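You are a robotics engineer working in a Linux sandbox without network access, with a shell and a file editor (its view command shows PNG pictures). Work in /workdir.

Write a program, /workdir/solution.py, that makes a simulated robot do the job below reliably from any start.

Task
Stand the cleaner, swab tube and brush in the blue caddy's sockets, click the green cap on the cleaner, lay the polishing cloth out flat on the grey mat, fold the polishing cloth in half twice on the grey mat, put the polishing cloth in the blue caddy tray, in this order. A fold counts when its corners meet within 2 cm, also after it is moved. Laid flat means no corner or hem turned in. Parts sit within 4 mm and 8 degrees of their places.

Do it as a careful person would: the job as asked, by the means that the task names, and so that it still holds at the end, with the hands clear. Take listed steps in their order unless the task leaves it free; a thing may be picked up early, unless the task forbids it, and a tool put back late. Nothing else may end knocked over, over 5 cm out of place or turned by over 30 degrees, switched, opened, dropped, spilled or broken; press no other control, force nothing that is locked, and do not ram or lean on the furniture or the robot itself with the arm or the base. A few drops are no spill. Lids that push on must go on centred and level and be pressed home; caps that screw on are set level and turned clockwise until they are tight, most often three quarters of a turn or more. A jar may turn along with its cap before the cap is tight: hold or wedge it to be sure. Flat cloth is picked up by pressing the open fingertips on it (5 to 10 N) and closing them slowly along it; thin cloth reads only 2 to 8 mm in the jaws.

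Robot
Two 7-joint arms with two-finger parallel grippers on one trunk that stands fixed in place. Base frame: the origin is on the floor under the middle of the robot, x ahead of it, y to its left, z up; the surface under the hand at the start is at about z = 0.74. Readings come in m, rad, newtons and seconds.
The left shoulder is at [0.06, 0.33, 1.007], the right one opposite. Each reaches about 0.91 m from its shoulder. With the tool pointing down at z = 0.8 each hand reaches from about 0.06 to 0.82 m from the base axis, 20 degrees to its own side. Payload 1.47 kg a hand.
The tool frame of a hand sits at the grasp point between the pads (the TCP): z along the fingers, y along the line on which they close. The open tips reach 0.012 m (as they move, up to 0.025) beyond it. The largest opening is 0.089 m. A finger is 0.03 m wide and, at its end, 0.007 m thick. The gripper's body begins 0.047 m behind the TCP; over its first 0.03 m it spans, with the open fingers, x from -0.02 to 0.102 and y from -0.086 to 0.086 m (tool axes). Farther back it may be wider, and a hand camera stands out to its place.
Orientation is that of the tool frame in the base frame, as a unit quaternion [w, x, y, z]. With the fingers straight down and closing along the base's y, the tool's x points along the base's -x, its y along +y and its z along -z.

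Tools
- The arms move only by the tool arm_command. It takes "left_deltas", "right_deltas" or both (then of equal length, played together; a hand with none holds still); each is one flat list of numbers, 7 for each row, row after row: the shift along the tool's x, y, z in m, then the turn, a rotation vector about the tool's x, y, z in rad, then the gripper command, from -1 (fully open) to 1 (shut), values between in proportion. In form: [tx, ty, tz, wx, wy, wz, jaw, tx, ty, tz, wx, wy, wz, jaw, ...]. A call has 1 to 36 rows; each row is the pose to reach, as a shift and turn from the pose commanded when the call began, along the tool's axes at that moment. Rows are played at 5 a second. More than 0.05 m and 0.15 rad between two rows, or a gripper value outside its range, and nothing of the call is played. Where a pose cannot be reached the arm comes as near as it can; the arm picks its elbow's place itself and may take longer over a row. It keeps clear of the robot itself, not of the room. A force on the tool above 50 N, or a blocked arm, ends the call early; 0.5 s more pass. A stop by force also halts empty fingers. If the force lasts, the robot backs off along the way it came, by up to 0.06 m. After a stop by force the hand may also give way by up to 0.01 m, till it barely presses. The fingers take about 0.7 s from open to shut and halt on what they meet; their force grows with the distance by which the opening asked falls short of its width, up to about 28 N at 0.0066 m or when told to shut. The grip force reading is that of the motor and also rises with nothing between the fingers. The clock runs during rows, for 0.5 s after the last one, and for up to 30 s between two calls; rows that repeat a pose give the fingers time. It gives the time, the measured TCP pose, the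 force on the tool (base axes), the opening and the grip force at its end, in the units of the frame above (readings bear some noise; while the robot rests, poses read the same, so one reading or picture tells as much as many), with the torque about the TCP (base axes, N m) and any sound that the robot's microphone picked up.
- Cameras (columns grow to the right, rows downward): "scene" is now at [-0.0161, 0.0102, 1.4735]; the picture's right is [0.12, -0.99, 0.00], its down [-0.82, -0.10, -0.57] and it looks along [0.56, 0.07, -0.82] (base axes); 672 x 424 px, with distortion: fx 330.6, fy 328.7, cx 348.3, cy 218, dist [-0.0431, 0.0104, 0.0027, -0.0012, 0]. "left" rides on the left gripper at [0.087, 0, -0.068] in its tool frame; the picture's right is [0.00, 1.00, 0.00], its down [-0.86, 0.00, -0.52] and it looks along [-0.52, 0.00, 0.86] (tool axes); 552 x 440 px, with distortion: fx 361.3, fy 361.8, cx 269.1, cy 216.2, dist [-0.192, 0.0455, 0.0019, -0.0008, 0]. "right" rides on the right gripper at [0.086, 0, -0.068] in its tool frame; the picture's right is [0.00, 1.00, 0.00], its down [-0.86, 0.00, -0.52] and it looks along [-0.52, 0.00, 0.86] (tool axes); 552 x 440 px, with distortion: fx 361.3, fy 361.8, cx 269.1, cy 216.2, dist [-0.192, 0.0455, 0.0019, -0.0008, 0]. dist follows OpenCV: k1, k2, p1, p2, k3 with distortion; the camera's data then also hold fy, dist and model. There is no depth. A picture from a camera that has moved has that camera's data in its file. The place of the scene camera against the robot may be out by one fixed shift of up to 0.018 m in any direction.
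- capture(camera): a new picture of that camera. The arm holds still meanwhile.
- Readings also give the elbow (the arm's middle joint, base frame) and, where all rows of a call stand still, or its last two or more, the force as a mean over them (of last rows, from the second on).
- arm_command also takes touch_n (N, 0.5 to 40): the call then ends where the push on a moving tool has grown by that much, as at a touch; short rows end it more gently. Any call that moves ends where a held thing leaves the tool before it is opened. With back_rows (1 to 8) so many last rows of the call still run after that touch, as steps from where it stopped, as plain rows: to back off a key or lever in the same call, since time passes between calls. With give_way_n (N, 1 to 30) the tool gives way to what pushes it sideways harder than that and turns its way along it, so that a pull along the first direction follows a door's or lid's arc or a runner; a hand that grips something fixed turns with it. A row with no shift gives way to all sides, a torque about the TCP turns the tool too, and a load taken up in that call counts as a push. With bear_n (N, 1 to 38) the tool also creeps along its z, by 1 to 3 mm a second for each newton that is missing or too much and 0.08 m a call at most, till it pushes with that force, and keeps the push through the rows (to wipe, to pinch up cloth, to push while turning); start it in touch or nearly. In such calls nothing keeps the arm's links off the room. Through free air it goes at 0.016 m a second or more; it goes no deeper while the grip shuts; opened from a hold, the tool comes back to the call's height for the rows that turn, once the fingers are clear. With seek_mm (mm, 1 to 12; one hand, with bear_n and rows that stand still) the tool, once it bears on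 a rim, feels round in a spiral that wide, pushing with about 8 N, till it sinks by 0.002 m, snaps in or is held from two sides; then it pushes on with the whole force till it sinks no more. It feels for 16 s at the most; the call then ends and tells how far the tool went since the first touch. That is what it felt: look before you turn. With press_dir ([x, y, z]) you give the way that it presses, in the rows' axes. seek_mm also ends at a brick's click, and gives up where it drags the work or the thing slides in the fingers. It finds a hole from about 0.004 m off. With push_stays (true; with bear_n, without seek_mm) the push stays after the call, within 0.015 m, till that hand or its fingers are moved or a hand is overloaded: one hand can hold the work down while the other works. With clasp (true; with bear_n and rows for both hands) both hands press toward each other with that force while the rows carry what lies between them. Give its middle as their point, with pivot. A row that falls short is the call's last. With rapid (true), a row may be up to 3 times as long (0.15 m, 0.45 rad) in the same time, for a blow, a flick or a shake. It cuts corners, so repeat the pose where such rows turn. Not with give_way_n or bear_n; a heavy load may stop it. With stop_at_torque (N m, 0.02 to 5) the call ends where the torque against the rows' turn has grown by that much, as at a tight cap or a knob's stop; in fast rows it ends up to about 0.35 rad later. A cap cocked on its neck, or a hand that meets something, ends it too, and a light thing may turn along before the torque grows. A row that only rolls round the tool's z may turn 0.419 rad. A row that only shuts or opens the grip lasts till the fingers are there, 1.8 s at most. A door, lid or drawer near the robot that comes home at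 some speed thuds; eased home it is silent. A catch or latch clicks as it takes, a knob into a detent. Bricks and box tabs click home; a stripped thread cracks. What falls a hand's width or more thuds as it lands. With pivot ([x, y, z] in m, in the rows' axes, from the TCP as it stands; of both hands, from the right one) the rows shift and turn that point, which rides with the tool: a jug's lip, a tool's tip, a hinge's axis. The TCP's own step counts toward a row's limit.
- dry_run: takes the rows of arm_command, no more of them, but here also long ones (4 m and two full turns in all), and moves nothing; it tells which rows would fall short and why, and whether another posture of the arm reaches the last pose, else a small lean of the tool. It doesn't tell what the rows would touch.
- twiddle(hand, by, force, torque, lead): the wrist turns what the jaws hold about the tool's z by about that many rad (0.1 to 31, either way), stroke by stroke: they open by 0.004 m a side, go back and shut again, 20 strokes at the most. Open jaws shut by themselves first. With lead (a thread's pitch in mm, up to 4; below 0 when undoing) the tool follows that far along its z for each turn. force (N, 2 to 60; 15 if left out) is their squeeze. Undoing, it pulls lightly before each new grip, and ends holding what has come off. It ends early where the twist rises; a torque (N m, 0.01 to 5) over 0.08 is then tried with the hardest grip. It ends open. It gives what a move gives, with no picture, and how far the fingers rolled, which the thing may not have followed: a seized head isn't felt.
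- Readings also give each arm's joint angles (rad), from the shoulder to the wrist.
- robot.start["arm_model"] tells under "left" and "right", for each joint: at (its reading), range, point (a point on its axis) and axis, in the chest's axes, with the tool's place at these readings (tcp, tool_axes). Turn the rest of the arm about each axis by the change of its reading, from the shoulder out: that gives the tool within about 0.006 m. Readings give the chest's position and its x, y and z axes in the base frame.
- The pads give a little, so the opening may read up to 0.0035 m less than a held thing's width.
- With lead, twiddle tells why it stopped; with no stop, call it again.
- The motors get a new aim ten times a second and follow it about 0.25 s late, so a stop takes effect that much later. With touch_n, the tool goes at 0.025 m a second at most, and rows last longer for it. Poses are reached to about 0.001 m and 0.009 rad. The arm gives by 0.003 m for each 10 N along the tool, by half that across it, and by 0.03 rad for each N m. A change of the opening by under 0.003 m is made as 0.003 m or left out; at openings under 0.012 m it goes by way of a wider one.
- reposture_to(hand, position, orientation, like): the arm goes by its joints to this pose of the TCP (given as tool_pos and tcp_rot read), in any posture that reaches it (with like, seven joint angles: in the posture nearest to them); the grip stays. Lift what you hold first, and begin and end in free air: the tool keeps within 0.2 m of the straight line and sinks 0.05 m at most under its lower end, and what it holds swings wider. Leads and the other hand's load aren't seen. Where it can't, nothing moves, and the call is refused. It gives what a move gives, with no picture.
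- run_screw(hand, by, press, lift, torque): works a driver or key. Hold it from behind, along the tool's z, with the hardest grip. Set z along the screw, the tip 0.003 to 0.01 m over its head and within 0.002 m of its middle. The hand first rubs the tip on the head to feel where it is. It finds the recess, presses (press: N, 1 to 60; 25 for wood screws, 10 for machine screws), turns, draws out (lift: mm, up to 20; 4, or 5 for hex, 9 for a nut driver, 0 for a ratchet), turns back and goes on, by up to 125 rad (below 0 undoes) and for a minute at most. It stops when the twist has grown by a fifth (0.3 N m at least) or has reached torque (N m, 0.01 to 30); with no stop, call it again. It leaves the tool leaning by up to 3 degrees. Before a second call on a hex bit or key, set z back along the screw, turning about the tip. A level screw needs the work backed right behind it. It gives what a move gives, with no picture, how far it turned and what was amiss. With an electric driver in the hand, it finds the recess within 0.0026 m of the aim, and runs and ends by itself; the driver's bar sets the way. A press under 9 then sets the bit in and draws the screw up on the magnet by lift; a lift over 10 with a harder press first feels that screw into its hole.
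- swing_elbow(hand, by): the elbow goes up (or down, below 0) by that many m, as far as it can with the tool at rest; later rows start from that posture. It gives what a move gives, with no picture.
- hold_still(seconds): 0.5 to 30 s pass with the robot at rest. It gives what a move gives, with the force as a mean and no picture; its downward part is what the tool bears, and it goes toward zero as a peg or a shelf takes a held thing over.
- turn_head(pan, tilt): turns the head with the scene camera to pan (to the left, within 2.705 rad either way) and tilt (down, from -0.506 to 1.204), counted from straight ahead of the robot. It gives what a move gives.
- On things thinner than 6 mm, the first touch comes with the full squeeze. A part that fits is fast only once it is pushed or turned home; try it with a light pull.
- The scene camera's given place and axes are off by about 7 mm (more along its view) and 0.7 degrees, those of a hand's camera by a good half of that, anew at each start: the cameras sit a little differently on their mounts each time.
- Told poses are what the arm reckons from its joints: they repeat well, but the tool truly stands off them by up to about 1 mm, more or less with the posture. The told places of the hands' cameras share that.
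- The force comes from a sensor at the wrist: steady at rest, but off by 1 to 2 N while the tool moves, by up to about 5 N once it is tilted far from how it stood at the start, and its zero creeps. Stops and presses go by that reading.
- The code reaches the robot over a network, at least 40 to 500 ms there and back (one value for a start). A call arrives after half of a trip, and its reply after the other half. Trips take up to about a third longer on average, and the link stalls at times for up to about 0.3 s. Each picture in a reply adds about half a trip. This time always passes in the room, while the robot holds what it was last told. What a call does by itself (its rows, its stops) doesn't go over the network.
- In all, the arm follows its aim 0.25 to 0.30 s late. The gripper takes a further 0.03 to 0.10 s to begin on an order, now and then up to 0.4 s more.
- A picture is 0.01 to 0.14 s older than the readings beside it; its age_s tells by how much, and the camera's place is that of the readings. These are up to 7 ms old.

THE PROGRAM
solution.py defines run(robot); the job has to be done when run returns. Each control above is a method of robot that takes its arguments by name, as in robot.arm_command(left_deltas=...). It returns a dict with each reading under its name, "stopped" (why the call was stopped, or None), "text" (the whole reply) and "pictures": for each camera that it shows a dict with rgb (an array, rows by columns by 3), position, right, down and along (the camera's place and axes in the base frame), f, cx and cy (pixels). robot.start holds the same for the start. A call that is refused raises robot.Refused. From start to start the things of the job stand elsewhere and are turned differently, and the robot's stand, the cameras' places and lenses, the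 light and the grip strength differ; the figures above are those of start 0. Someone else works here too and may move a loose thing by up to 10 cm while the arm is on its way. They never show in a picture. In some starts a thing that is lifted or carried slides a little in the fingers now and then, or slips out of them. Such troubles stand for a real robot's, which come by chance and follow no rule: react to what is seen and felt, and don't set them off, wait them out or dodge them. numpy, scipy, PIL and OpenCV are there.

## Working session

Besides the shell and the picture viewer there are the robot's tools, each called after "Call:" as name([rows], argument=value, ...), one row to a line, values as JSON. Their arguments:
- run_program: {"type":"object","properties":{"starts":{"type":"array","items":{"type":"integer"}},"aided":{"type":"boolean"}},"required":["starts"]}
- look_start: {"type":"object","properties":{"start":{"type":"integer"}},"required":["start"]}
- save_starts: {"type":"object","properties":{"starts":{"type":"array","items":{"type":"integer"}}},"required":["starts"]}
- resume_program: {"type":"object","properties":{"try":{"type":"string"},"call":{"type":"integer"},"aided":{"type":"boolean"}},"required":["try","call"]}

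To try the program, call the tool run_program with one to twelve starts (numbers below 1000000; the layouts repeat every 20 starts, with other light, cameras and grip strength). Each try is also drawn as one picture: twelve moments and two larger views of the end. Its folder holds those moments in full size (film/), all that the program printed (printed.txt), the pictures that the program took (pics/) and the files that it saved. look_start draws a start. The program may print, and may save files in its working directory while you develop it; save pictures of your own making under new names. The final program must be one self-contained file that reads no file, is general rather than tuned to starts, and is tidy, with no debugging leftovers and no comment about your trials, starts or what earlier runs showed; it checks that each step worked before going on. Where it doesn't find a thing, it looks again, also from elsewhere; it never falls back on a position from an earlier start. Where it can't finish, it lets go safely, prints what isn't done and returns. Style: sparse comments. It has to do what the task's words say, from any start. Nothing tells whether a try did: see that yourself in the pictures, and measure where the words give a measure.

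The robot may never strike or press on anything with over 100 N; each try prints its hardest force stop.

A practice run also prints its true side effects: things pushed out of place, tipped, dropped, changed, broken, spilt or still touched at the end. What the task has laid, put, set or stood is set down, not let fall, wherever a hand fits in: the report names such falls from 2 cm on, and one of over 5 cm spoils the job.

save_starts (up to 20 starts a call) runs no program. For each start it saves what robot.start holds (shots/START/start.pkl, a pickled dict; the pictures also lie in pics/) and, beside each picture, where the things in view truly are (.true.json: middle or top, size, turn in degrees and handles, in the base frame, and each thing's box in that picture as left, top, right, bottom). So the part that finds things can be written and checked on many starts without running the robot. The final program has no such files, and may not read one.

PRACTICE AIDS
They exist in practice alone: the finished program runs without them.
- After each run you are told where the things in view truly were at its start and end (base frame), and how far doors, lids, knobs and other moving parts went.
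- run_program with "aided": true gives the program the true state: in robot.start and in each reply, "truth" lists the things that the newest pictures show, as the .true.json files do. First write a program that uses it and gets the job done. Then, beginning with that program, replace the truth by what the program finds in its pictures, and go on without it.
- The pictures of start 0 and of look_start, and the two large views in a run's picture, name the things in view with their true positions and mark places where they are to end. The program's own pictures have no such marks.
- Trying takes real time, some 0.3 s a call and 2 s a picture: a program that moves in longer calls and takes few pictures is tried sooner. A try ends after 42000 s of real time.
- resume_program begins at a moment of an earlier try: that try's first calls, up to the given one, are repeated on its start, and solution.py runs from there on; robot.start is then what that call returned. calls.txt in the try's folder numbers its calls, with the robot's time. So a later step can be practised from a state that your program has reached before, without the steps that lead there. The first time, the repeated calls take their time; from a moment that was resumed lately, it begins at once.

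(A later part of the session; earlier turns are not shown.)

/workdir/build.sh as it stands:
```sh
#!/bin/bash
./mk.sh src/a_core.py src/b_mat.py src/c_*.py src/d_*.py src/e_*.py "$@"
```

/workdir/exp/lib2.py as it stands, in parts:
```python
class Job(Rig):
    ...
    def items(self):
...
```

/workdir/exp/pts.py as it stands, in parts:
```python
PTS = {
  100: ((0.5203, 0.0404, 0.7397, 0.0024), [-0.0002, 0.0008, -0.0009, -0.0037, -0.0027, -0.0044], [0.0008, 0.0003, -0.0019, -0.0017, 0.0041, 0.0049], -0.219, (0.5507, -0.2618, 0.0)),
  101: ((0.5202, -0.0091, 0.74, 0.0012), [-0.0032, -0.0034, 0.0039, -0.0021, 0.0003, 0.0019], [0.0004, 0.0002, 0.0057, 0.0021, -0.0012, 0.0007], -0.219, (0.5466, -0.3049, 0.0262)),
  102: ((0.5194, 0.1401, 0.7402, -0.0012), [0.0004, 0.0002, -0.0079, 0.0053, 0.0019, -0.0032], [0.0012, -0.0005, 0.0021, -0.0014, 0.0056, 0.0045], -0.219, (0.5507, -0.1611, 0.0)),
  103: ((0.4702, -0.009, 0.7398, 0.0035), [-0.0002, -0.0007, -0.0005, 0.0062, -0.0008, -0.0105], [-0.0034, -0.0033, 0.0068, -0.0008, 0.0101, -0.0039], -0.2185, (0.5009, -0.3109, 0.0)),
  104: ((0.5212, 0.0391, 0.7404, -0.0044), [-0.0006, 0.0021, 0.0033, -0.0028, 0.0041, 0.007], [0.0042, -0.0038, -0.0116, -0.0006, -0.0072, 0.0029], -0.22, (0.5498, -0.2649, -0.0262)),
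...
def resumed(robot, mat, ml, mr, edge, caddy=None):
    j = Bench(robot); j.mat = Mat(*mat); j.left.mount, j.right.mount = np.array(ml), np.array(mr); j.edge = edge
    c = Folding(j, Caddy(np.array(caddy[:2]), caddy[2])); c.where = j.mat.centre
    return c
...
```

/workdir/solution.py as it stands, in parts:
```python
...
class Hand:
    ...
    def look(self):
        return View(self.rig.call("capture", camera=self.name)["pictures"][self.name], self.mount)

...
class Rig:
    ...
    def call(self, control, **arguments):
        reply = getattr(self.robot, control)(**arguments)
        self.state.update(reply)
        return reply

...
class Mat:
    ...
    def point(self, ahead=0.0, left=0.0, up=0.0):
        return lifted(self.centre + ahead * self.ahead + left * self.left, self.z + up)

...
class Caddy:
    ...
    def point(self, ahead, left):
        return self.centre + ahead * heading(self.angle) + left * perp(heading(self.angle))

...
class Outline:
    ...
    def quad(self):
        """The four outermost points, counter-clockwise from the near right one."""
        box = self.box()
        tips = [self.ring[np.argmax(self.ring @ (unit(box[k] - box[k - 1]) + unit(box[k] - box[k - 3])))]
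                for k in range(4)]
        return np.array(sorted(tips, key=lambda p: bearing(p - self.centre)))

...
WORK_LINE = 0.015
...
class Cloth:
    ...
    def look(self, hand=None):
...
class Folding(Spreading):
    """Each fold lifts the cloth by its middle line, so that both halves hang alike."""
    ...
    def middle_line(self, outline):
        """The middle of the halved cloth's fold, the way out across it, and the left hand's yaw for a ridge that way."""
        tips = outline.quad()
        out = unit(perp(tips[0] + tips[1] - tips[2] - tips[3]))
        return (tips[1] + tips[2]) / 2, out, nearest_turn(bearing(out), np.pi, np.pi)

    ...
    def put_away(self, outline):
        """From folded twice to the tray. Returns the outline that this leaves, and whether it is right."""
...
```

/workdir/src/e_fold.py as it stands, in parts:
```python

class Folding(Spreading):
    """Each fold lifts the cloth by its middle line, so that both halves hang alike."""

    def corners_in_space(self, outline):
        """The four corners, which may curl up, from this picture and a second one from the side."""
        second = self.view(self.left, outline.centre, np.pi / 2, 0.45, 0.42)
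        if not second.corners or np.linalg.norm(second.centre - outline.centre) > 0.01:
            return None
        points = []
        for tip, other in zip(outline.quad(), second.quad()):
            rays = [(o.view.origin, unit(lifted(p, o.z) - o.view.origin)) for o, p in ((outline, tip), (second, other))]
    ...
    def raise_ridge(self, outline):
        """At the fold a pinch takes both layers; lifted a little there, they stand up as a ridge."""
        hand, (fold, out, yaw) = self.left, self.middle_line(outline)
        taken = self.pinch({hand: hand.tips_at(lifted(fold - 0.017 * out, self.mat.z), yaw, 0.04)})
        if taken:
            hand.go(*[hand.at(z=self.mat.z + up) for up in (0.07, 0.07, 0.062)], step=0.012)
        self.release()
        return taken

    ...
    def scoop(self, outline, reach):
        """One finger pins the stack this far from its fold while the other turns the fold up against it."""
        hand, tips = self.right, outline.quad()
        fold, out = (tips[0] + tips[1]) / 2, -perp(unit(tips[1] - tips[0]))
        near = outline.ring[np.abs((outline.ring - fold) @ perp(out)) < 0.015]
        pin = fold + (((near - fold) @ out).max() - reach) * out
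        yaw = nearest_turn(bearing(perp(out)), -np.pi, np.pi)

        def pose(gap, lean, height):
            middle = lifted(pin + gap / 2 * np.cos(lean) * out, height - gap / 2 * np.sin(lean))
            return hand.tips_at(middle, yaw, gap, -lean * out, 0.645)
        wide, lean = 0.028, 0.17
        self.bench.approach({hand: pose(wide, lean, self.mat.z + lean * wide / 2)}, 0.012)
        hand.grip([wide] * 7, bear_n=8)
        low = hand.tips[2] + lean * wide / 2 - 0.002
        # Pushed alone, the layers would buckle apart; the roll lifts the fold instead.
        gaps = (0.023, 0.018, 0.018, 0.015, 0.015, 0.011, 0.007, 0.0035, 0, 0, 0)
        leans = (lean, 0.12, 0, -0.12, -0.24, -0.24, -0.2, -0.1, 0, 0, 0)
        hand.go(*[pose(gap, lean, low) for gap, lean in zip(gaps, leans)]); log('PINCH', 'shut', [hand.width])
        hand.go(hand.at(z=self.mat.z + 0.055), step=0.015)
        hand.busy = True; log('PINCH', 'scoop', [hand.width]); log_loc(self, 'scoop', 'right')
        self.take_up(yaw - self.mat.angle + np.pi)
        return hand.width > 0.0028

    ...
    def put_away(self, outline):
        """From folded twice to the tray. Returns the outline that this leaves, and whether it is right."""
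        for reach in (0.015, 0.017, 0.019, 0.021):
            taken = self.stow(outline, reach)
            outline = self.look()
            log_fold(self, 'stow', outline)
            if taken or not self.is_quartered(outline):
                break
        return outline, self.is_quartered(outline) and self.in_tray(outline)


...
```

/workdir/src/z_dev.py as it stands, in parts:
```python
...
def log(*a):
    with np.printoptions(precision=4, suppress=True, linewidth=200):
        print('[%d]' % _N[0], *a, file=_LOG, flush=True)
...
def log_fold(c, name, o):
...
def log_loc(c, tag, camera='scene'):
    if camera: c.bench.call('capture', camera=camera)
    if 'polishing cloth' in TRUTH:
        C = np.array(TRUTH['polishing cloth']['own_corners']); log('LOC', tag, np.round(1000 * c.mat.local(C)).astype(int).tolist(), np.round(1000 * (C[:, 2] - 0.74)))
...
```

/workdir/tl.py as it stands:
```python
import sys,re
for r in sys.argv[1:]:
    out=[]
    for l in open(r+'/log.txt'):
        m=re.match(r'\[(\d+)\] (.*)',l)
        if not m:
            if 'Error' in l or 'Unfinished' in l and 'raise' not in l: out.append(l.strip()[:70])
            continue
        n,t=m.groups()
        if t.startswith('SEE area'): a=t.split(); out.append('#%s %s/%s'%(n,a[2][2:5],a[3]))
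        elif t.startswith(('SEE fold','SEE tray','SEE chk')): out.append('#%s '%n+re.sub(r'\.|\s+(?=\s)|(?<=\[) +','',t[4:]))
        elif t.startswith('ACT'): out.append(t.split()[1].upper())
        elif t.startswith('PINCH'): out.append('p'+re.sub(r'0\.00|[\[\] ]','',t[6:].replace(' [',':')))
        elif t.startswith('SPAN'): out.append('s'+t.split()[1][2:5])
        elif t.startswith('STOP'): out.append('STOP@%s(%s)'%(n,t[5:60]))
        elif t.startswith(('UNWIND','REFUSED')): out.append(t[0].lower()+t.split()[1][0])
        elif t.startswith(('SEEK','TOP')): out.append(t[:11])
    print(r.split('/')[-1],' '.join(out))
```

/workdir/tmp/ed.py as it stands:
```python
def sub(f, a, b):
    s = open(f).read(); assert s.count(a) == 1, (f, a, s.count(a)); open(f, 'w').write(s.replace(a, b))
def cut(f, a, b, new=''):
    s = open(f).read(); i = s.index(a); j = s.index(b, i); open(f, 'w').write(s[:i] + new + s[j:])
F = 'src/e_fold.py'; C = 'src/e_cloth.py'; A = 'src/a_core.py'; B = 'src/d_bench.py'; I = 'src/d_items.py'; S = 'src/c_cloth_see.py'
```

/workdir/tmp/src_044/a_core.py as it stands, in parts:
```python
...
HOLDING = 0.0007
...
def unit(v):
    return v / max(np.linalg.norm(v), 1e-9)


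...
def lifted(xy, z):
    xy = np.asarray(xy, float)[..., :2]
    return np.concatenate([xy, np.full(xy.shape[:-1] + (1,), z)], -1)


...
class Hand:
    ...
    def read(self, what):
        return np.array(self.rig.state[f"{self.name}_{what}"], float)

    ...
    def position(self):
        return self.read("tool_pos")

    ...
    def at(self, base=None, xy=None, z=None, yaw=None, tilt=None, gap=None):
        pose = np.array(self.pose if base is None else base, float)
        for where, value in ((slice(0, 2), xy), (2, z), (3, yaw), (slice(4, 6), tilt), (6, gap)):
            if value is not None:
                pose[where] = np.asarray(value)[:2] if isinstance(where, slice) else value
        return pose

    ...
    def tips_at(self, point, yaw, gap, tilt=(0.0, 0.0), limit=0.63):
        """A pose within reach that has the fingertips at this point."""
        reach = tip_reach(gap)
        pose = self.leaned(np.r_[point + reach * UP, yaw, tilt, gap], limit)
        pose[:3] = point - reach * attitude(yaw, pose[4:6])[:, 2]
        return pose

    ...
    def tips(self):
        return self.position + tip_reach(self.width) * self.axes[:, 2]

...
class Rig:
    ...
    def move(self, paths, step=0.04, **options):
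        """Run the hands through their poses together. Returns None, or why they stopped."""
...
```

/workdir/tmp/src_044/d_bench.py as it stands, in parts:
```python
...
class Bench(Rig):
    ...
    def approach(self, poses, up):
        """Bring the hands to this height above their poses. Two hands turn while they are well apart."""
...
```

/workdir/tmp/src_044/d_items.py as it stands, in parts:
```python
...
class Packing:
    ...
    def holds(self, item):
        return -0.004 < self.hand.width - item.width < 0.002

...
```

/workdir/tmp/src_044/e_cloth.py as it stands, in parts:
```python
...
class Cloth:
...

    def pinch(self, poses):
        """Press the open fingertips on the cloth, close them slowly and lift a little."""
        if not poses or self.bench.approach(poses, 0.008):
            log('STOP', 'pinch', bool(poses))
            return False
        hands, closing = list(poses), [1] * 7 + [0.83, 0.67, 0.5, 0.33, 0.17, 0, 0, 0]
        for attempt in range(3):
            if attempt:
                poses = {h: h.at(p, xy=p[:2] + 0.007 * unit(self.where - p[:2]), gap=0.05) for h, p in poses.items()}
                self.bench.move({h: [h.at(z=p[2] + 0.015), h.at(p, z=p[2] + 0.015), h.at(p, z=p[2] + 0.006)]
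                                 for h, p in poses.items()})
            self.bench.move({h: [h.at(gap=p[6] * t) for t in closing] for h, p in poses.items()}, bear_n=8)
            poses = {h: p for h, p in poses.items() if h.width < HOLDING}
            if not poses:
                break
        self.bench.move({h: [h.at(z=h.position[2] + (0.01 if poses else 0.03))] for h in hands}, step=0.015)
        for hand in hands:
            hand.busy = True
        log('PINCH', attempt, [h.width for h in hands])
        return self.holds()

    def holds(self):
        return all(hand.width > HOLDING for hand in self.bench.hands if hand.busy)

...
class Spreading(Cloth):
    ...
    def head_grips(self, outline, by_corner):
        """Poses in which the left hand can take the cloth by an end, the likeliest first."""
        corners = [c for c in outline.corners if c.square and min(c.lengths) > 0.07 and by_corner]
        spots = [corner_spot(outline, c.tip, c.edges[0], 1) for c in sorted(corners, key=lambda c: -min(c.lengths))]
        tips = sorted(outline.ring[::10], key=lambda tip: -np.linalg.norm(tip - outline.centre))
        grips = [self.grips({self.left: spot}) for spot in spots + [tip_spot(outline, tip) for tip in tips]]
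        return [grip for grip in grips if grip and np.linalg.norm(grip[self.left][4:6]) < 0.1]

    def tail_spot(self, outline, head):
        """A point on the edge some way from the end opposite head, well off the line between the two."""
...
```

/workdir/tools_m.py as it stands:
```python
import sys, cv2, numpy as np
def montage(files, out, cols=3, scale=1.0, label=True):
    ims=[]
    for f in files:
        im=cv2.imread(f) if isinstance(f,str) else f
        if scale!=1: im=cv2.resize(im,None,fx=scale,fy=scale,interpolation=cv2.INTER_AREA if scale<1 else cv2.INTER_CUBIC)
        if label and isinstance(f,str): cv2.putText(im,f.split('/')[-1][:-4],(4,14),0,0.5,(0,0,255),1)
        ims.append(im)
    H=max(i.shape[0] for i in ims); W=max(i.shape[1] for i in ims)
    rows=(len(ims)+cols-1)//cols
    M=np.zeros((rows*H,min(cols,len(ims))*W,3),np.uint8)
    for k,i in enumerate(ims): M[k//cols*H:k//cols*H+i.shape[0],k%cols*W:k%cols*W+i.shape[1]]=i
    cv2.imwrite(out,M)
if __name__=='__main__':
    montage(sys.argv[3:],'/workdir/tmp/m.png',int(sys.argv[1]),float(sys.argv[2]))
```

View /workdir/tmp/m.png

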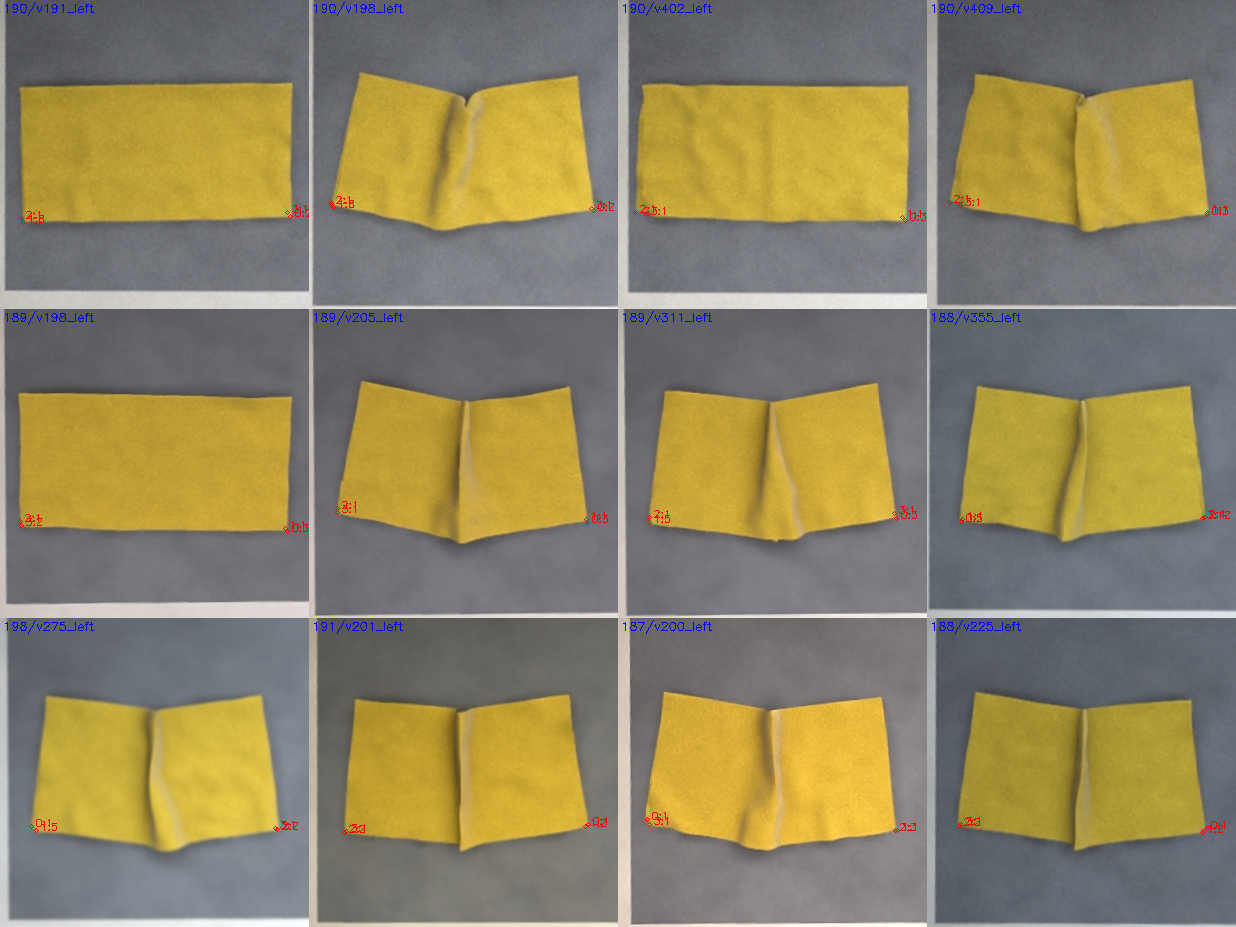

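```bash
cd /workdir; R=runs/046_start192; F=$(grep -B1 "SEE area\|SEE tail" $R/log.txt | grep "pic" | sed 's/\[\([0-9]*\)\].*pic \([a-z]*\).*/v\1_\2.pkl/' | head -24 | sed "s#^#$R/#"); python tv.py 6 0.26 0.0024 $F; grep "SEE area" $R/log.txt | cut -c1-210
```

```text
[110] SEE area 0.0238 0.28 [ 70.  77. 182. 165.] [177. 142.] z [ 1. 13.  1.  1.] [(98, 1, [5, 4]), (80, 5, [6, 9]), (104, 0, [2, 9]), (117, 4, [3, 4]), (119, 3, [3, 3])] 0 0 [180. 116. 183. 124.] 301.0
[131] SEE area 0.0459 0.54 [148. 207. 291. 254.] [343.  75.] z [3. 1. 1. 5.] [(91, 1, [7, 21]), (116, 4, [3, 7]), (115, 2, [3, 5]), (100, 1, [8, 3]), (90, 2, [24, 25])] 1 1 [287. 249. 336.  39.] 229.0
[141] SEE area 0.0493 0.57 [ 84. 186. 222. 156.] [206. 117.] z [17. 10.  2.  1.] [(121, 0, [8, 15]), (90, 8, [3, 2]), (109, 1, [1, 5]), (122, 1, [22, 5]), (99, 1, [4, 22])] 0 0 [171. 187. 255. 227.] 187.0
[158] SEE area 0.0340 0.4 [ 34. 156. 101. 184.] [213. 139.] z [12.  4.  1.  2.] [(90, 2, [5, 19]), (100, 1, [10, 3]), (95, 1, [7, 10]), (59, 8, [11, 7]), (117, 0, [19, 11])] 0 0 [273. 107. 258. 118.] 161.0
[179] SEE area 0.0400 0.47 [200. 290. 134. 224.] [308. 127.] z [ 1.  1.  1. 22.] [(99, 2, [17, 4]), (119, 0, [3, 1]), (88, 1, [12, 6])] 0 0 [304. 170. 236. 126.] 189.0
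[196] SEE area 0.0425 0.5 [263. 211. 278. 246.] [394.  56.] z [ 5.  6.  2. 18.] [(89, 1, [4, 12]), (18, 31, [2, 2])] 0 0 [288.  42. 366. 235.] 199.0
[213] SEE area 0.0447 0.52 [250. 186. 253. 240.] [351.  65.] z [ 2.  3.  1. 19.] [(90, 1, [5, 6]), (6, 103, [2, 2])] 0 0 [274.  50. 320. 230.] 181.0
[232] SEE area 0.0302 0.37 [109. 117. 249. 223.] [306.  36.] z [7. 1. 2. 2.] [(53, 10, [8, 1]), (113, 4, [2, 8]), (10, 56, [3, 2]), (98, 3, [5, 17])] 0 0 [219. 161. 273.  52.] 175.0
[251] SEE area 0.0435 0.51 [259. 182. 243. 242.] [344.  78.] z [ 1.  2.  3. 13.] [(89, 1, [5, 11]), (122, 2, [9, 5]), (22, 24, [3, 4]), (117, 3, [6, 2])] 0 0 [278.  56. 306. 240.] 187.0
[270] SEE area 0.0413 0.48 [188.  98. 241. 236.] [323. 101.] z [14.  2.  1. 12.] [(93, 3, [5, 2]), (28, 17, [2, 2])] 0 0 [237. 111. 258. 228.] 197.0
[287] SEE area 0.0448 0.53 [218. 126. 235. 252.] [320. 100.] z [ 8.  2.  2. 17.] [(85, 4, [10, 23]), (121, 2, [23, 10]), (11, 61, [2, 3])] 0 0 [258. 110. 261. 246.] 186.0
[308] SEE area 0.0299 0.35 [163. 186. 143. 172.] [326.  31.] z [6. 5. 6. 5.] [(39, 9, [3, 10]), (111, 2, [16, 8]), (96, 0, [4, 5])] 0 0 [338. 115. 256.  57.] 173.0
[327] SEE area 0.0352 0.42 [184. 199. 259. 264.] [372.  16.] z [12.  3.  4.  9.] [(43, 11, [8, 6]), (27, 14, [3, 4])] 0 0 [359.  11. 370.  26.] 190.0
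[344] SEE area 0.0491 0.57 [249. 154. 243. 257.] [371. 113.] z [ 4.  2.  3. 15.] [(92, 2, [9, 4]), (21, 20, [2, 4])] 0 0 [267.  91. 313. 256.] 198.0
[363] SEE area 0.0266 0.32 [109. 111. 241. 235.] [343.  27.] z [5. 1. 1. 2.] [(49, 10, [10, 7]), (122, 1, [5, 9]), (17, 25, [4, 3])] 0 0 [294. 101. 305.  64.] 189.0
[382] SEE area 0.0496 0.58 [248. 161. 246. 255.] [376. 101.] z [ 1.  3.  1. 10.] [(95, 2, [8, 23]), (17, 25, [5, 3])] 0 0 [270. 127. 269. 252.] 195.0
```

View /workdir/tmp/m.png

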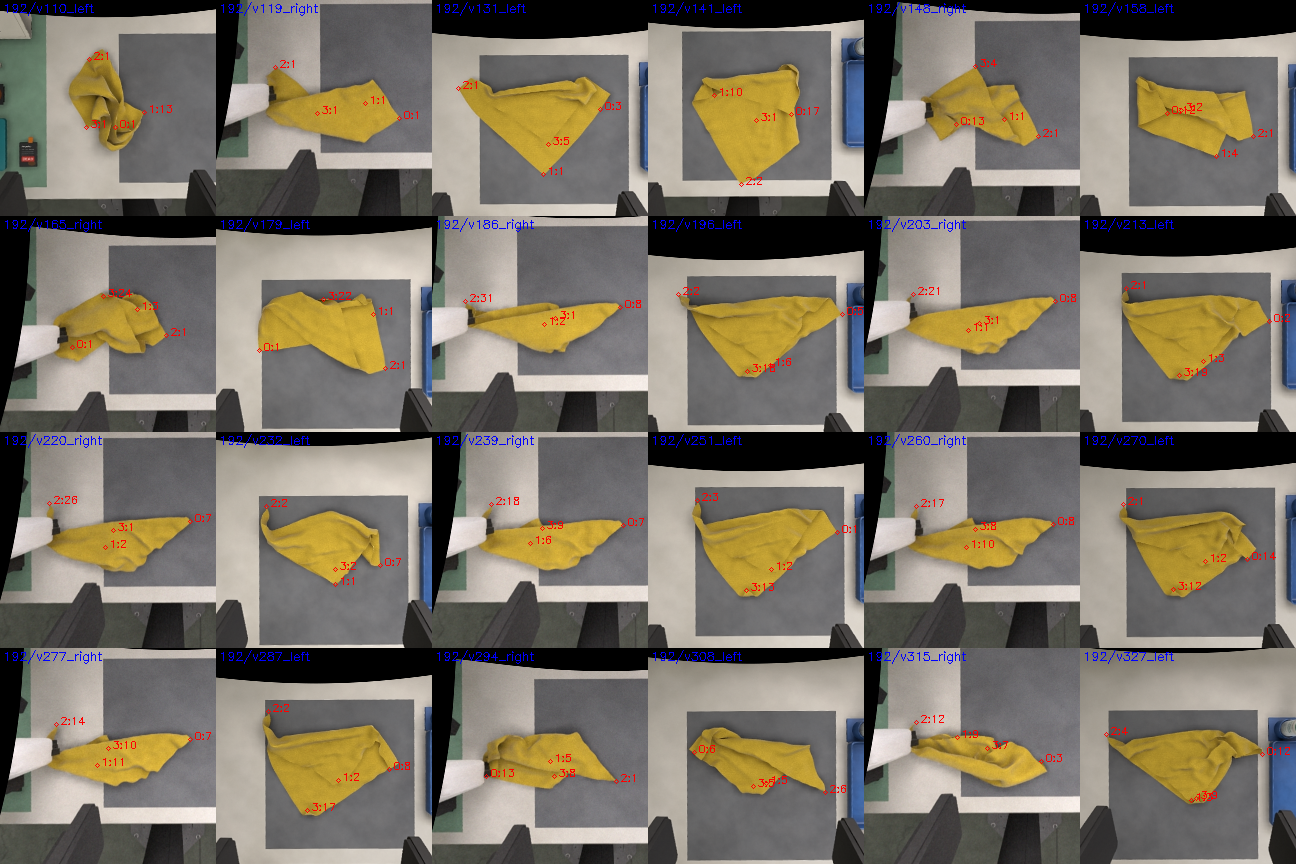

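```bash
cd /workdir; f() { R=runs/$1; grep -B1 "SEE area" $R/log.txt | grep "pic" | sed 's/\[\([0-9]*\)\].*pic \([a-z]*\).*/v\1_\2.pkl/' | sed -n "$2" | sed "s#^#$R/#"; }; python tv.py 6 0.26 0.0024 $(f 046_start194 2,5p) $(f 046_start198 2,7p) $(f 046_start189 '8,10p;14,17p') $(f 046_start188 '8,9p;13,16p') $(f 042_start162 2,8p)
```

```text
(no output)
```

View /workdir/tmp/m.png

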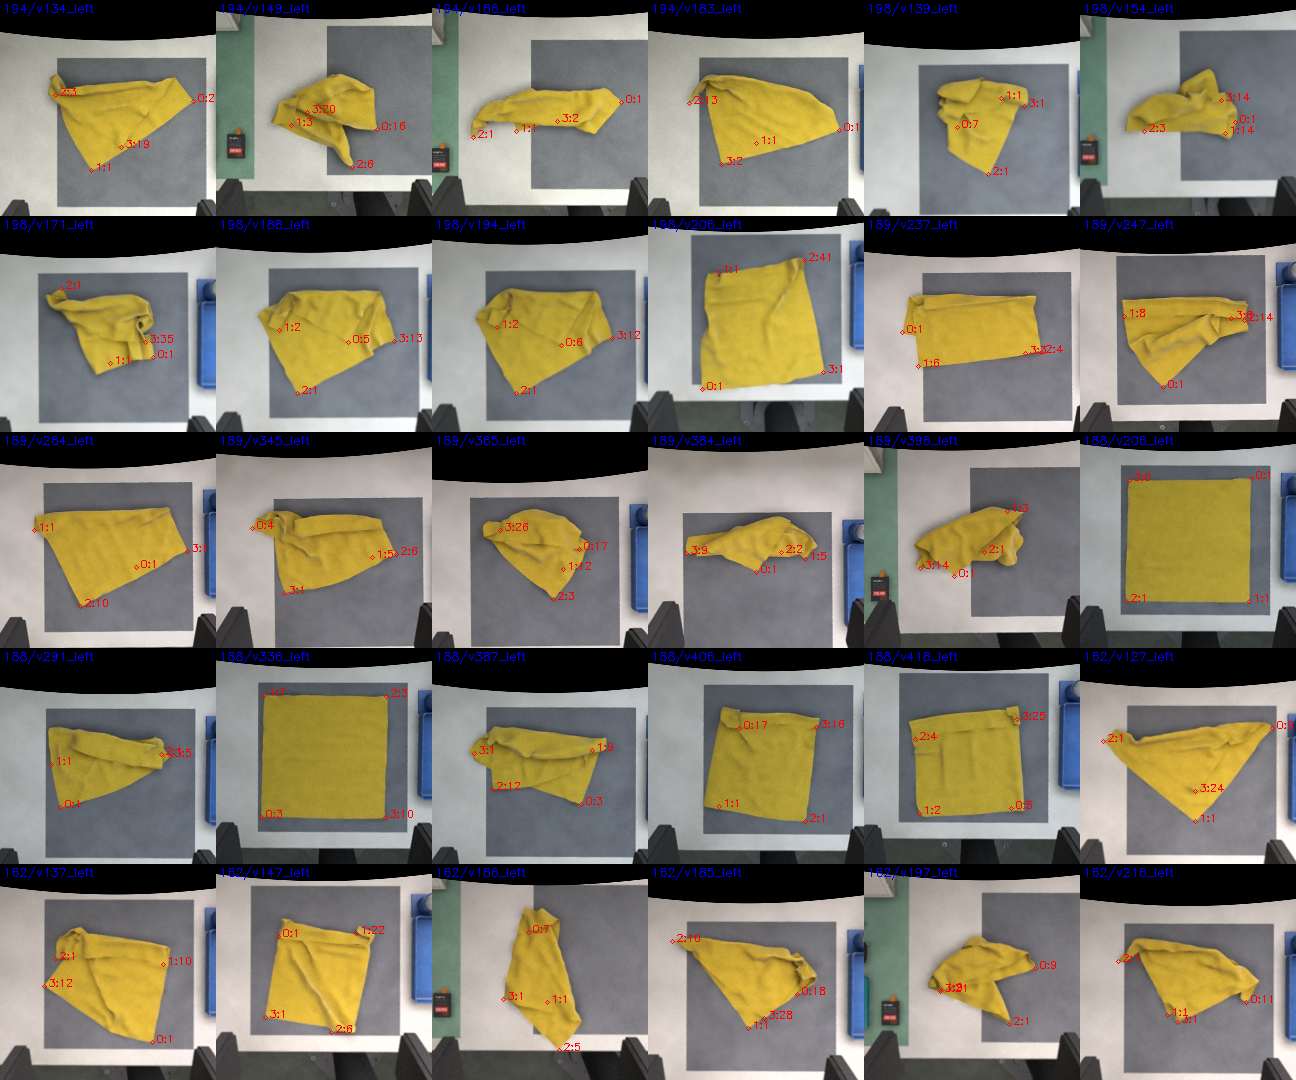

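```bash
cd /workdir
python - <<'P'
exec(open('tmp/ed.py').read())
cut(C, "    def pinch(self, poses):", "    def holds(self):", '''    def pinch(self, poses, least=HOLDING, towards=None):
        """Press the open fingertips on the cloth, close them slowly and lift a little.

        A hand that holds too little tries again, further towards the given place or the cloth's middle.
        """
        if not poses or self.bench.approach(poses, 0.008):
            log('STOP', 'pinch', bool(poses))
            return False
        hands, closing = list(poses), [1] * 7 + [0.83, 0.67, 0.5, 0.33, 0.17, 0, 0, 0]
        towards = self.where if towards is None else towards
        for attempt in range(3):
            if attempt:
                poses = {h: h.at(p, xy=p[:2] + 0.007 * unit(towards - p[:2]), gap=0.05) for h, p in poses.items()}
                self.bench.move({h: [h.at(z=p[2] + 0.006), h.at(z=p[2] + 0.008, gap=0.02), h.at(p, z=p[2] + 0.015),
                                     h.at(p, z=p[2] + 0.006)] for h, p in poses.items()})
            self.bench.move({h: [h.at(gap=p[6] * t) for t in closing] for h, p in poses.items()}, bear_n=8)
            if any(h.width > least for h in poses):
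                self.bench.move({h: [h.at(z=h.position[2] + 0.03)] for h in poses if h.width > least}, step=0.015)
            poses = {h: p for h, p in poses.items() if h.width <= least}
            if not poses:
                break
        for hand in hands:
            hand.busy = True
        log('PINCH', attempt, [h.width for h in hands])
        return not poses

''')
sub(C, '''        tips = sorted(outline.ring[::10], key=lambda tip: -np.linalg.norm(tip - outline.centre))
''', '''        tips = sorted(outline.ring[::10], key=lambda tip: -np.linalg.norm(tip - outline.centre))
        # Taken by the same ends again it would fall alike; what hung lowest lies nearest and is a corner.
        if by_corner and outline.area > 0.034:
            tips.sort(key=lambda tip: tip @ self.mat.ahead)
''')
sub(F, "        return hand.width > 0.0028", "        return hand.width > 0.0015")
sub(F, "(0.015, 0.017, 0.019, 0.021)", "(0.016, 0.018, 0.02, 0.022)")
sub(F, '''        taken = self.pinch({hand: hand.tips_at(lifted(fold - 0.017 * out, self.mat.z), yaw, 0.04)})''',
 '''        taken = self.pinch({hand: hand.tips_at(lifted(fold - INSET * out, self.mat.z), yaw, 0.04)}, 0.003, fold + out)''')
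sub(F, "\n\nclass Folding", "\n\nINSET = 0.012\nclass Folding")
P
grep -n "self.holds()\|def holds" src/e_*.py
for s in 188 189 190 198; do grep "MAT\|CADDY" runs/046_start$s/log.txt | cut -c1-190 | sed -n '1p;$p'; done; grep "^\[34[78]\]" runs/046_start188/log.txt;  grep "^\[19[78]\]" runs/046_start189/log.txt;  grep "^\[19[01]\]" runs/046_start190/log.txt; sed -n '346,350p' runs/046_start188/calls.txt | cut -c1-100; grep -h "PINCH [012] \[[0-9.]*\]$" runs/04[126]_*/log.txt | wc -l; for r in runs/04[126]_* runs/034_*; do grep -B12 "SEE fold-tent" $r/log.txt | grep PINCH | sed 's/.*\[0.00\([0-9]*\)\]/\1/' ; done | tr '\n' ' '
```

```text
src/e_cloth.py:142:    def holds(self):
src/e_cloth.py:241:        return self.holds()
[21] MAT [0.5201 0.0408] 0.7398006369910821 -0.0030646530589773773 [-0.0022 -0.0008  0.001  -0.0089 -0.0008  0.001 ] [ 0.0053  0.001  -0.0005  0.0048 -0.0035  0.0003] -0.21950000000000003 [n
[242] CADDY [ 0.5498 -0.2607] 0.0 [0.552, -0.262, 0.756]
[22] MAT [0.5204 0.0402] 0.7404000979997061 0.008799888226066213 [-0.0053  0.0038  0.0005 -0.0005  0.0104 -0.0075] [ 0.0001  0.0021 -0.0012  0.0033  0.0041 -0.0126] -0.21800000000000003 [np.
[114] CADDY [ 0.5514 -0.2614] 0.0 [0.553, -0.265, 0.756]
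[23] MAT [ 0.5208 -0.0603] 0.739300244998775 -0.002038891228505919 [-0.0034 -0.0013  0.0029  0.003   0.007   0.0018] [-0.003   0.0008 -0.0043  0.0019  0.0014 -0.0016] -0.21900000000000003 [n
[111] CADDY [ 0.5517 -0.3556] 0.026179938779914945 [0.554, -0.358, 0.756]
[23] MAT [0.6196 0.0902] 0.740200048999902 0.006260422074622787 [-0.0024 -0.0016  0.0004 -0.0015  0.0068 -0.0108] [-0.0041  0.0015  0.0015 -0.0017  0.0011 -0.0068] -0.22100000000000003 [np.f
[425] CADDY [ 0.6499 -0.2043] 0.0 [0.654, -0.208, 0.756]
[347]   . l t1113 r5174 [0.485 0.056 1.109 3.138 0.311 0.001 0.089] w 0.0889 F [ 0.4  0.2 -0.7]   
[347]   . r t1113 r5174 [ 0.382 -0.339  1.021 -2.696 -0.005 -0.003  0.089] w 0.0885 F [-0.1  0.3  0. ]   
[348]   pic left [[0.419, 0.2, 0.744], [0.422, 0.199, 0.741], [0.424, -0.093, 0.743], [0.424, -0.088, 0.752]] 0.53 0.752
[348] LOC fold1 [[-102, 159], [-99, 158], [-96, -134], [-96, -129]] [ 4.  1.  3. 12.]
[348] SEE fold1 G10 150x302 a445 c4
[197]   . l t616 r2395 [0.485 0.054 1.109 3.154 0.311 0.008 0.089] w 0.0888 F [ 0.1  0.3 -0.3]   
[197]   . r t616 r2395 [ 0.379 -0.34   1.019 -2.698  0.005  0.003  0.089] w 0.0888 F [-0.1  0.3  0. ]   
[198]   pic left [[0.42, -0.09, 0.743], [0.423, -0.089, 0.741], [0.431, 0.203, 0.741], [0.426, 0.202, 0.742]] 0.51 0.753
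[198] LOC fold1 [[-102, -129], [-99, -128], [-88, 164], [-93, 163]] [3. 1. 1. 2.]
[198] SEE fold1 G5 150x300 a439 c4
[190]   . l t646 r2576 [ 0.483 -0.046  1.108  3.144  0.309  0.     0.089] w 0.0888 F [-0.8  0.9  0. ]   
[190]   . r t646 r2576 [ 0.381 -0.439  1.021 -2.704 -0.001 -0.004  0.089] w 0.0888 F [-0.5 -0.3 -0.5]   
[191]   pic left [[0.424, -0.196, 0.742], [0.419, 0.096, 0.748], [0.422, 0.1, 0.741], [0.428, -0.193, 0.741]] 0.52 0.75
[191] LOC fold1 [[-97, -136], [-102, 156], [-99, 160], [-93, -133]] [2. 8. 1. 1.]
[191] SEE fold1 G9 150x300 a446 c5
346 1107.3 s arm_command
347 1113.0 s arm_command
348 1113.1 s capture
349 1116.8 s arm_command
350 1126.3 s arm_command
254
45 35 4 41 43 24 76 43 39 4 41 41 4 38 43 41 4 43 4 55 53 41 4 41 4 39 38 64 46 49 44 53 24 41 24 43 44 52 44 44 44 41 43 43 41 52 4 44 57 4 47 2 55 4 4 
```

```bash
cd /workdir; cat >> exp/pts.py <<'P'
PTS.update({188: ((0.5201, 0.0408, 0.7398, -0.0031), [-0.0022, -0.0008, 0.001, -0.0089, -0.0008, 0.001], [0.0053, 0.001, -0.0005, 0.0048, -0.0035, 0.0003], -0.2195, (0.5498, -0.2607, 0.0)),
 189: ((0.5204, 0.0402, 0.7404, 0.0088), [-0.0053, 0.0038, 0.0005, -0.0005, 0.0104, -0.0075], [0.0001, 0.0021, -0.0012, 0.0033, 0.0041, -0.0126], -0.218, (0.5514, -0.2614, 0.0)),
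 190: ((0.5208, -0.0603, 0.7393, -0.002), [-0.0034, -0.0013, 0.0029, 0.003, 0.007, 0.0018], [-0.003, 0.0008, -0.0043, 0.0019, 0.0014, -0.0016], -0.219, (0.5517, -0.3556, 0.0262)),
 198: ((0.6196, 0.0902, 0.7402, 0.0063), [-0.0024, -0.0016, 0.0004, -0.0015, 0.0068, -0.0108], [-0.0041, 0.0015, 0.0015, -0.0017, 0.0011, -0.0068], -0.221, (0.6499, -0.2043, 0.0))})
def which46(robot):
    return 190 if robot.start['left_tool_pos'][1] < 0 else 188 if robot.start['time'] > 900 else 189
P
cat > exp/r1.py <<'P'
OPT = dict(zip=(), wait=0, up=0.007, lift=0.024)
def take_ridge(self, outline):
    hand, tips, (fold, out, yaw) = self.left, outline.quad(), self.middle_line(outline)
    end, middle = (tips[0] + tips[3]) / 2 + 0.018 * out, tips.mean(0)
    def poses(xy, gaps, ups):
        return [hand.tips_at(lifted(xy, self.mat.z + up), yaw, gap) for gap, up in np.broadcast(gaps, ups)]
    stops = [middle + t * (end - middle) for t in OPT['zip']]
    self.bench.approach({hand: poses(stops[0] if stops else end, 0.08, 0.0)[0]}, 0.015)
    for xy in stops:
        hand.go(*poses(xy, 0.06, 0.009), *poses(xy, np.r_[np.linspace(0.052, 0, 9), 0, 0], OPT['up']), step=0.015); log('PINCH', 'zip', [hand.width])
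        hand.go(*poses(xy, (0.012, 0.03, 0.06, 0.06), 0.009))
    hand.go(*poses(end, 0.08, 0.009), *poses(end, np.r_[np.linspace(0.072, 0, 12), 0, 0], OPT['up']), step=0.015); log('PINCH', 'hem', [hand.width]); log_loc(self, 'hem', 'left')
    hand.go(*poses(end, 0.0, (OPT['lift'], OPT['lift'], 0.02)), step=0.012)
    if OPT['wait']: self.bench.call('hold_still', seconds=OPT['wait'])
    hand.go(*poses(end, (0.012, 0.022, 0.03), (0.02, 0.017, 0.014)), *poses(middle, 0.03, 0.014), step=0.015)
    hand.go(*poses(middle, np.r_[np.linspace(0.024, 0, 5), 0, 0], 0.012))
    hand.go(hand.at(z=hand.position[2] + 0.03), step=0.015)
    hand.busy = True; log('PINCH', 'mid', [hand.width]); log_loc(self, 'mid', 'left')
    return 0.003 < hand.width < 0.008
Folding.take_ridge = take_ridge
def go(robot, stow=True):
    c = resumed(robot, *PTS[which46(robot)]); c.where = c.mat.point(-0.03, WORK_LINE)[:2]
    o = c.look(); log_fold(c, 'fold_once', o)
    for action in (c.raise_ridge, c.fold_again):
        done = action(o); o = c.look(); log_fold(c, action.__name__, o)
    if stow: c.put_away(o)
P
cat > exp/r1a.py <<'P'
@guarded
def run(robot):
    global INSET
    s = which46(robot)
    if s != 190: INSET = 0.017
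    if s == 188: OPT['zip'] = (-0.1, 0.45)
    if s == 189: OPT['wait'] = 30
    go(robot)
P
./build.sh src/z_dev.py exp/pts.py exp/r1.py exp/r1a.py; python -c "import ast;ast.parse(open('solution.py').read())"
```

```text
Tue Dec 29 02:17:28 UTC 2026
```

Call:
resume_program(try="046_start189", call=198, aided=true)

```text
start 189: the program ran to its end; ended at 747 s after 37 calls; force stops 0; side effects: none; picture: runs/047_start189/film.png
truly, at the start (base frame, m): screen cleaner middle [0.386, -0.17, 0.791], turned -119.0 degrees; swab tube middle [0.34, -0.36, 0.779], turned 8.0 degrees; dust brush middle [0.347, -0.302, 0.79], turned -75.0 degrees; cleaner cap middle [0.37, -0.23, 0.754], turned 20.0 degrees; polishing cloth middle [0.462, 0.274, 0.757], its own corners [[0.43, 0.241, 0.741], [0.48, 0.194, 0.757], [0.569, 0.355, 0.741], [0.412, 0.306, 0.744]], 26% lying open; grey mat top [0.52, 0.04, 0.74], turned -90.0 degrees; blue caddy tray top [0.525, -0.265, 0.744], turned -90.0 degrees; cleaning caddy middle [0.553, -0.265, 0.756], turned -90.0 degrees; bench supply middle [0.546, -0.53, 0.81], turned -90.0 degrees; red test lead middle [0.38, -0.566, 0.743]; dead battery middle [0.416, 0.438, 0.742], turned -90.0 degrees; black test lead middle [0.275, -0.566, 0.743]; bench meter middle [0.55, -0.7, 0.79], turned -90.0 degrees
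truly, at the end (base frame, m): screen cleaner middle [0.653, -0.199, 0.795], turned 170.0 degrees; swab tube middle [0.653, -0.267, 0.783], turned 11.0 degrees; dust brush middle [0.653, -0.331, 0.794], turned -74.0 degrees; cleaner cap middle [0.653, -0.198, 0.838], turned -106.0 degrees; polishing cloth middle [0.525, -0.261, 0.748], its own corners [[0.596, -0.188, 0.75], [0.589, -0.185, 0.747], [0.589, -0.186, 0.745], [0.592, -0.19, 0.745]], 26% lying open; grey mat top [0.52, 0.04, 0.74], turned -90.0 degrees; blue caddy tray top [0.525, -0.265, 0.744], turned -90.0 degrees; dead battery middle [0.416, 0.438, 0.742], turned -90.0 degrees; smartphone cover middle [0.435, 0.52, 0.744], turned -90.0 degrees; coil plate middle [0.555, 0.52, 0.743], turned -90.0 degrees; cleaning caddy middle [0.553, -0.265, 0.756], turned -90.0 degrees; connector bracket middle [0.625, 0.52, 0.742], turned -90.0 degrees; bench supply middle [0.546, -0.53, 0.81], turned -90.0 degrees; new battery middle [0.426, 0.775, 0.754], turned -90.0 degrees
```

Call:
resume_program(try="046_start190", call=191, aided=true)

```text
start 190: the program ran to its end; ended at 763 s after 36 calls; force stops 0; side effects: none; picture: runs/048_start190/film.png
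truly, at the start (base frame, m): screen cleaner middle [0.313, -0.189, 0.791], turned -40.0 degrees; swab tube middle [0.374, -0.369, 0.779], turned -124.0 degrees; dust brush middle [0.374, -0.463, 0.79], turned -110.0 degrees; cleaner cap middle [0.351, -0.26, 0.754], turned -159.0 degrees; polishing cloth middle [0.486, 0.166, 0.757], its own corners [[0.439, 0.134, 0.741], [0.491, 0.079, 0.754], [0.604, 0.237, 0.741], [0.433, 0.212, 0.741]], 28% lying open; grey mat top [0.52, -0.06, 0.74], turned -90.0 degrees; blue caddy tray top [0.525, -0.365, 0.744], turned -90.0 degrees; bench supply middle [0.546, -0.63, 0.81], turned -90.0 degrees; cleaning caddy middle [0.553, -0.365, 0.756], turned -90.0 degrees; red test lead middle [0.38, -0.666, 0.743]; dead battery middle [0.416, 0.338, 0.742], turned -90.0 degrees; bench meter middle [0.55, -0.8, 0.79], turned -90.0 degrees; smartphone cover middle [0.435, 0.42, 0.744], turned -90.0 degrees; coil plate middle [0.555, 0.42, 0.743], turned -90.0 degrees
truly, at the end (base frame, m): screen cleaner middle [0.652, -0.289, 0.795], turned -11.0 degrees; swab tube middle [0.654, -0.359, 0.783], turned -150.0 degrees; dust brush middle [0.655, -0.421, 0.794], turned -105.0 degrees; cleaner cap middle [0.652, -0.289, 0.837], turned 180.0 degrees; polishing cloth middle [0.525, -0.356, 0.748], its own corners [[0.59, -0.282, 0.748], [0.603, -0.292, 0.745], [0.601, -0.287, 0.749], [0.585, -0.281, 0.747]], 26% lying open; grey mat top [0.52, -0.06, 0.74], turned -90.0 degrees; blue caddy tray top [0.526, -0.358, 0.744], turned -89.0 degrees; dead battery middle [0.416, 0.338, 0.742], turned -90.0 degrees; smartphone cover middle [0.435, 0.42, 0.744], turned -90.0 degrees; coil plate middle [0.555, 0.42, 0.743], turned -90.0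 degrees; cleaning caddy middle [0.554, -0.358, 0.756], turned -89.0 degrees; connector bracket middle [0.625, 0.42, 0.742], turned -90.0 degrees; bench supply middle [0.546, -0.63, 0.81], turned -90.0 degrees; new battery middle [0.426, 0.675, 0.754], turned -90.0 degrees
```

```bash
cd /workdir; python tl.py runs/047_* runs/048_*; python tmp/off.py runs/047_* runs/048_*; grep LOC runs/047_*/log.txt runs/048_*/log.txt | cut -d: -f2-; tail -1 runs/047_*/log.txt | cut -c1-50; ls -la --time-style=full-iso runs/047_start189/log.txt runs/048_start190/log.txt
```

```text
047_start189 #2 fold1 G5 150x300 a440 c5 p0:44 #9 fold-tent G5 173x278 a388 c6 phem:36 pmid:44 pend:4 #27 fold2 G13 153x155 a229 c16 pshut:44 pscoop:4 pin:4 #37 tray G9 151x153 a226 c11
048_start190 #2 fold1 G9 151x300 a446 c4 p0:36 #9 fold-tent G8 169x289 a392 c61 phem:0.0108 pmid:36 pend:36 #26 fold2 G28 156x159 a232 c20 pshut:36 pscoop:36 pin:36 #36 tray G21 151x163 a229 c20

189 old1 1,-1 | tent 0,0 | hem 0,5 | mid 1,4 | strai 6,4 b-1 g9/10 | pivot 6,5 b-2 g11/11 | fold2 5,7 b-2 g12/12 | scoop 6,6 b-1 g10/11 | in 4,3 b-1 g6/8 | tray 4,3 b-1 g7/8 | 
190 old1 4,-3 | tent 3,-3 | hem 15,-2 | mid 14,-1 | strai 13,0 b-3 g27/27 | pivot 15,1 b-3 g26/26 | fold2 15,3 b-3 g27/27 | scoop 14,3 b-4 g26/26 | in 5,0 b-5 g21/21 | tray 5,1 b-6 g21/21 | 
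[2] LOC fold1 [[-102, -129], [-99, -128], [-88, 164], [-93, 163]] [3. 1. 1. 2.]
[9] LOC fold-tent [[-75, -123], [-72, -123], [-60, 157], [-65, 157]] [3. 1. 1. 2.]
[12] LOC hem [[-82, -111], [-77, -116], [-67, 152], [-72, 152]] [2. 1. 1. 1.]
[18] LOC mid [[-84, -93], [-80, -97], [-69, 136], [-74, 135]] [2. 1. 1. 1.]
[22] LOC straight [[2, 145], [-2, 136], [-1, 136], [5, 138]] [6. 3. 1. 1.]
[24] LOC pivot [[104, 34], [94, 39], [94, 37], [97, 31]] [6. 3. 1. 1.]
[27] LOC fold2 [[104, 32], [94, 39], [94, 37], [97, 32]] [6. 3. 1. 1.]
[32] LOC scoop [[104, 28], [95, 34], [95, 33], [97, 27]] [6. 3. 1. 1.]
[34] LOC in [[73, -229], [67, -226], [67, -227], [70, -231]] [10.  7.  5.  5.]
[37] LOC tray [[74, -229], [67, -226], [67, -227], [70, -231]] [10.  7.  5.  5.]
[2] LOC fold1 [[-97, -136], [-102, 156], [-99, 160], [-93, -133]] [2. 8. 1. 1.]
[9] LOC fold-tent [[-67, -134], [-67, 154], [-65, 157], [-66, -131]] [2. 8. 1. 1.]
[12] LOC hem [[-70, -130], [-79, 138], [-71, 153], [-68, -128]] [3. 7. 3. 1.]
[17] LOC mid [[-65, -113], [-74, 119], [-65, 133], [-63, -112]] [3. 7. 2. 1.]
[21] LOC straight [[-10, 125], [6, 138], [-7, 133], [-10, 116]] [3. 1. 3. 2.]
[23] LOC pivot [[97, 38], [108, 21], [105, 36], [88, 39]] [3. 1. 2. 2.]
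[26] LOC fold2 [[97, 35], [109, 20], [105, 35], [88, 38]] [4. 1. 3. 2.]
[31] LOC scoop [[97, 28], [109, 13], [106, 27], [89, 31]] [4. 1. 3. 2.]
[33] LOC in [[70, -222], [83, -232], [81, -227], [64, -222]] [ 9.  5. 10.  7.]
[36] LOC tray [[70, -222], [83, -232], [81, -227], [65, -221]] [8. 5. 9. 7.]
[37] SEE tray G9 151x153 a226 c11
-rw-r--r-- 1 agent agent 5040 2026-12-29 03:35:21.213338757 +0000 runs/047_start189/log.txt
-rw-r--r-- 1 agent agent 5112 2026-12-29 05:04:00.609533177 +0000 runs/048_start190/log.txt
```

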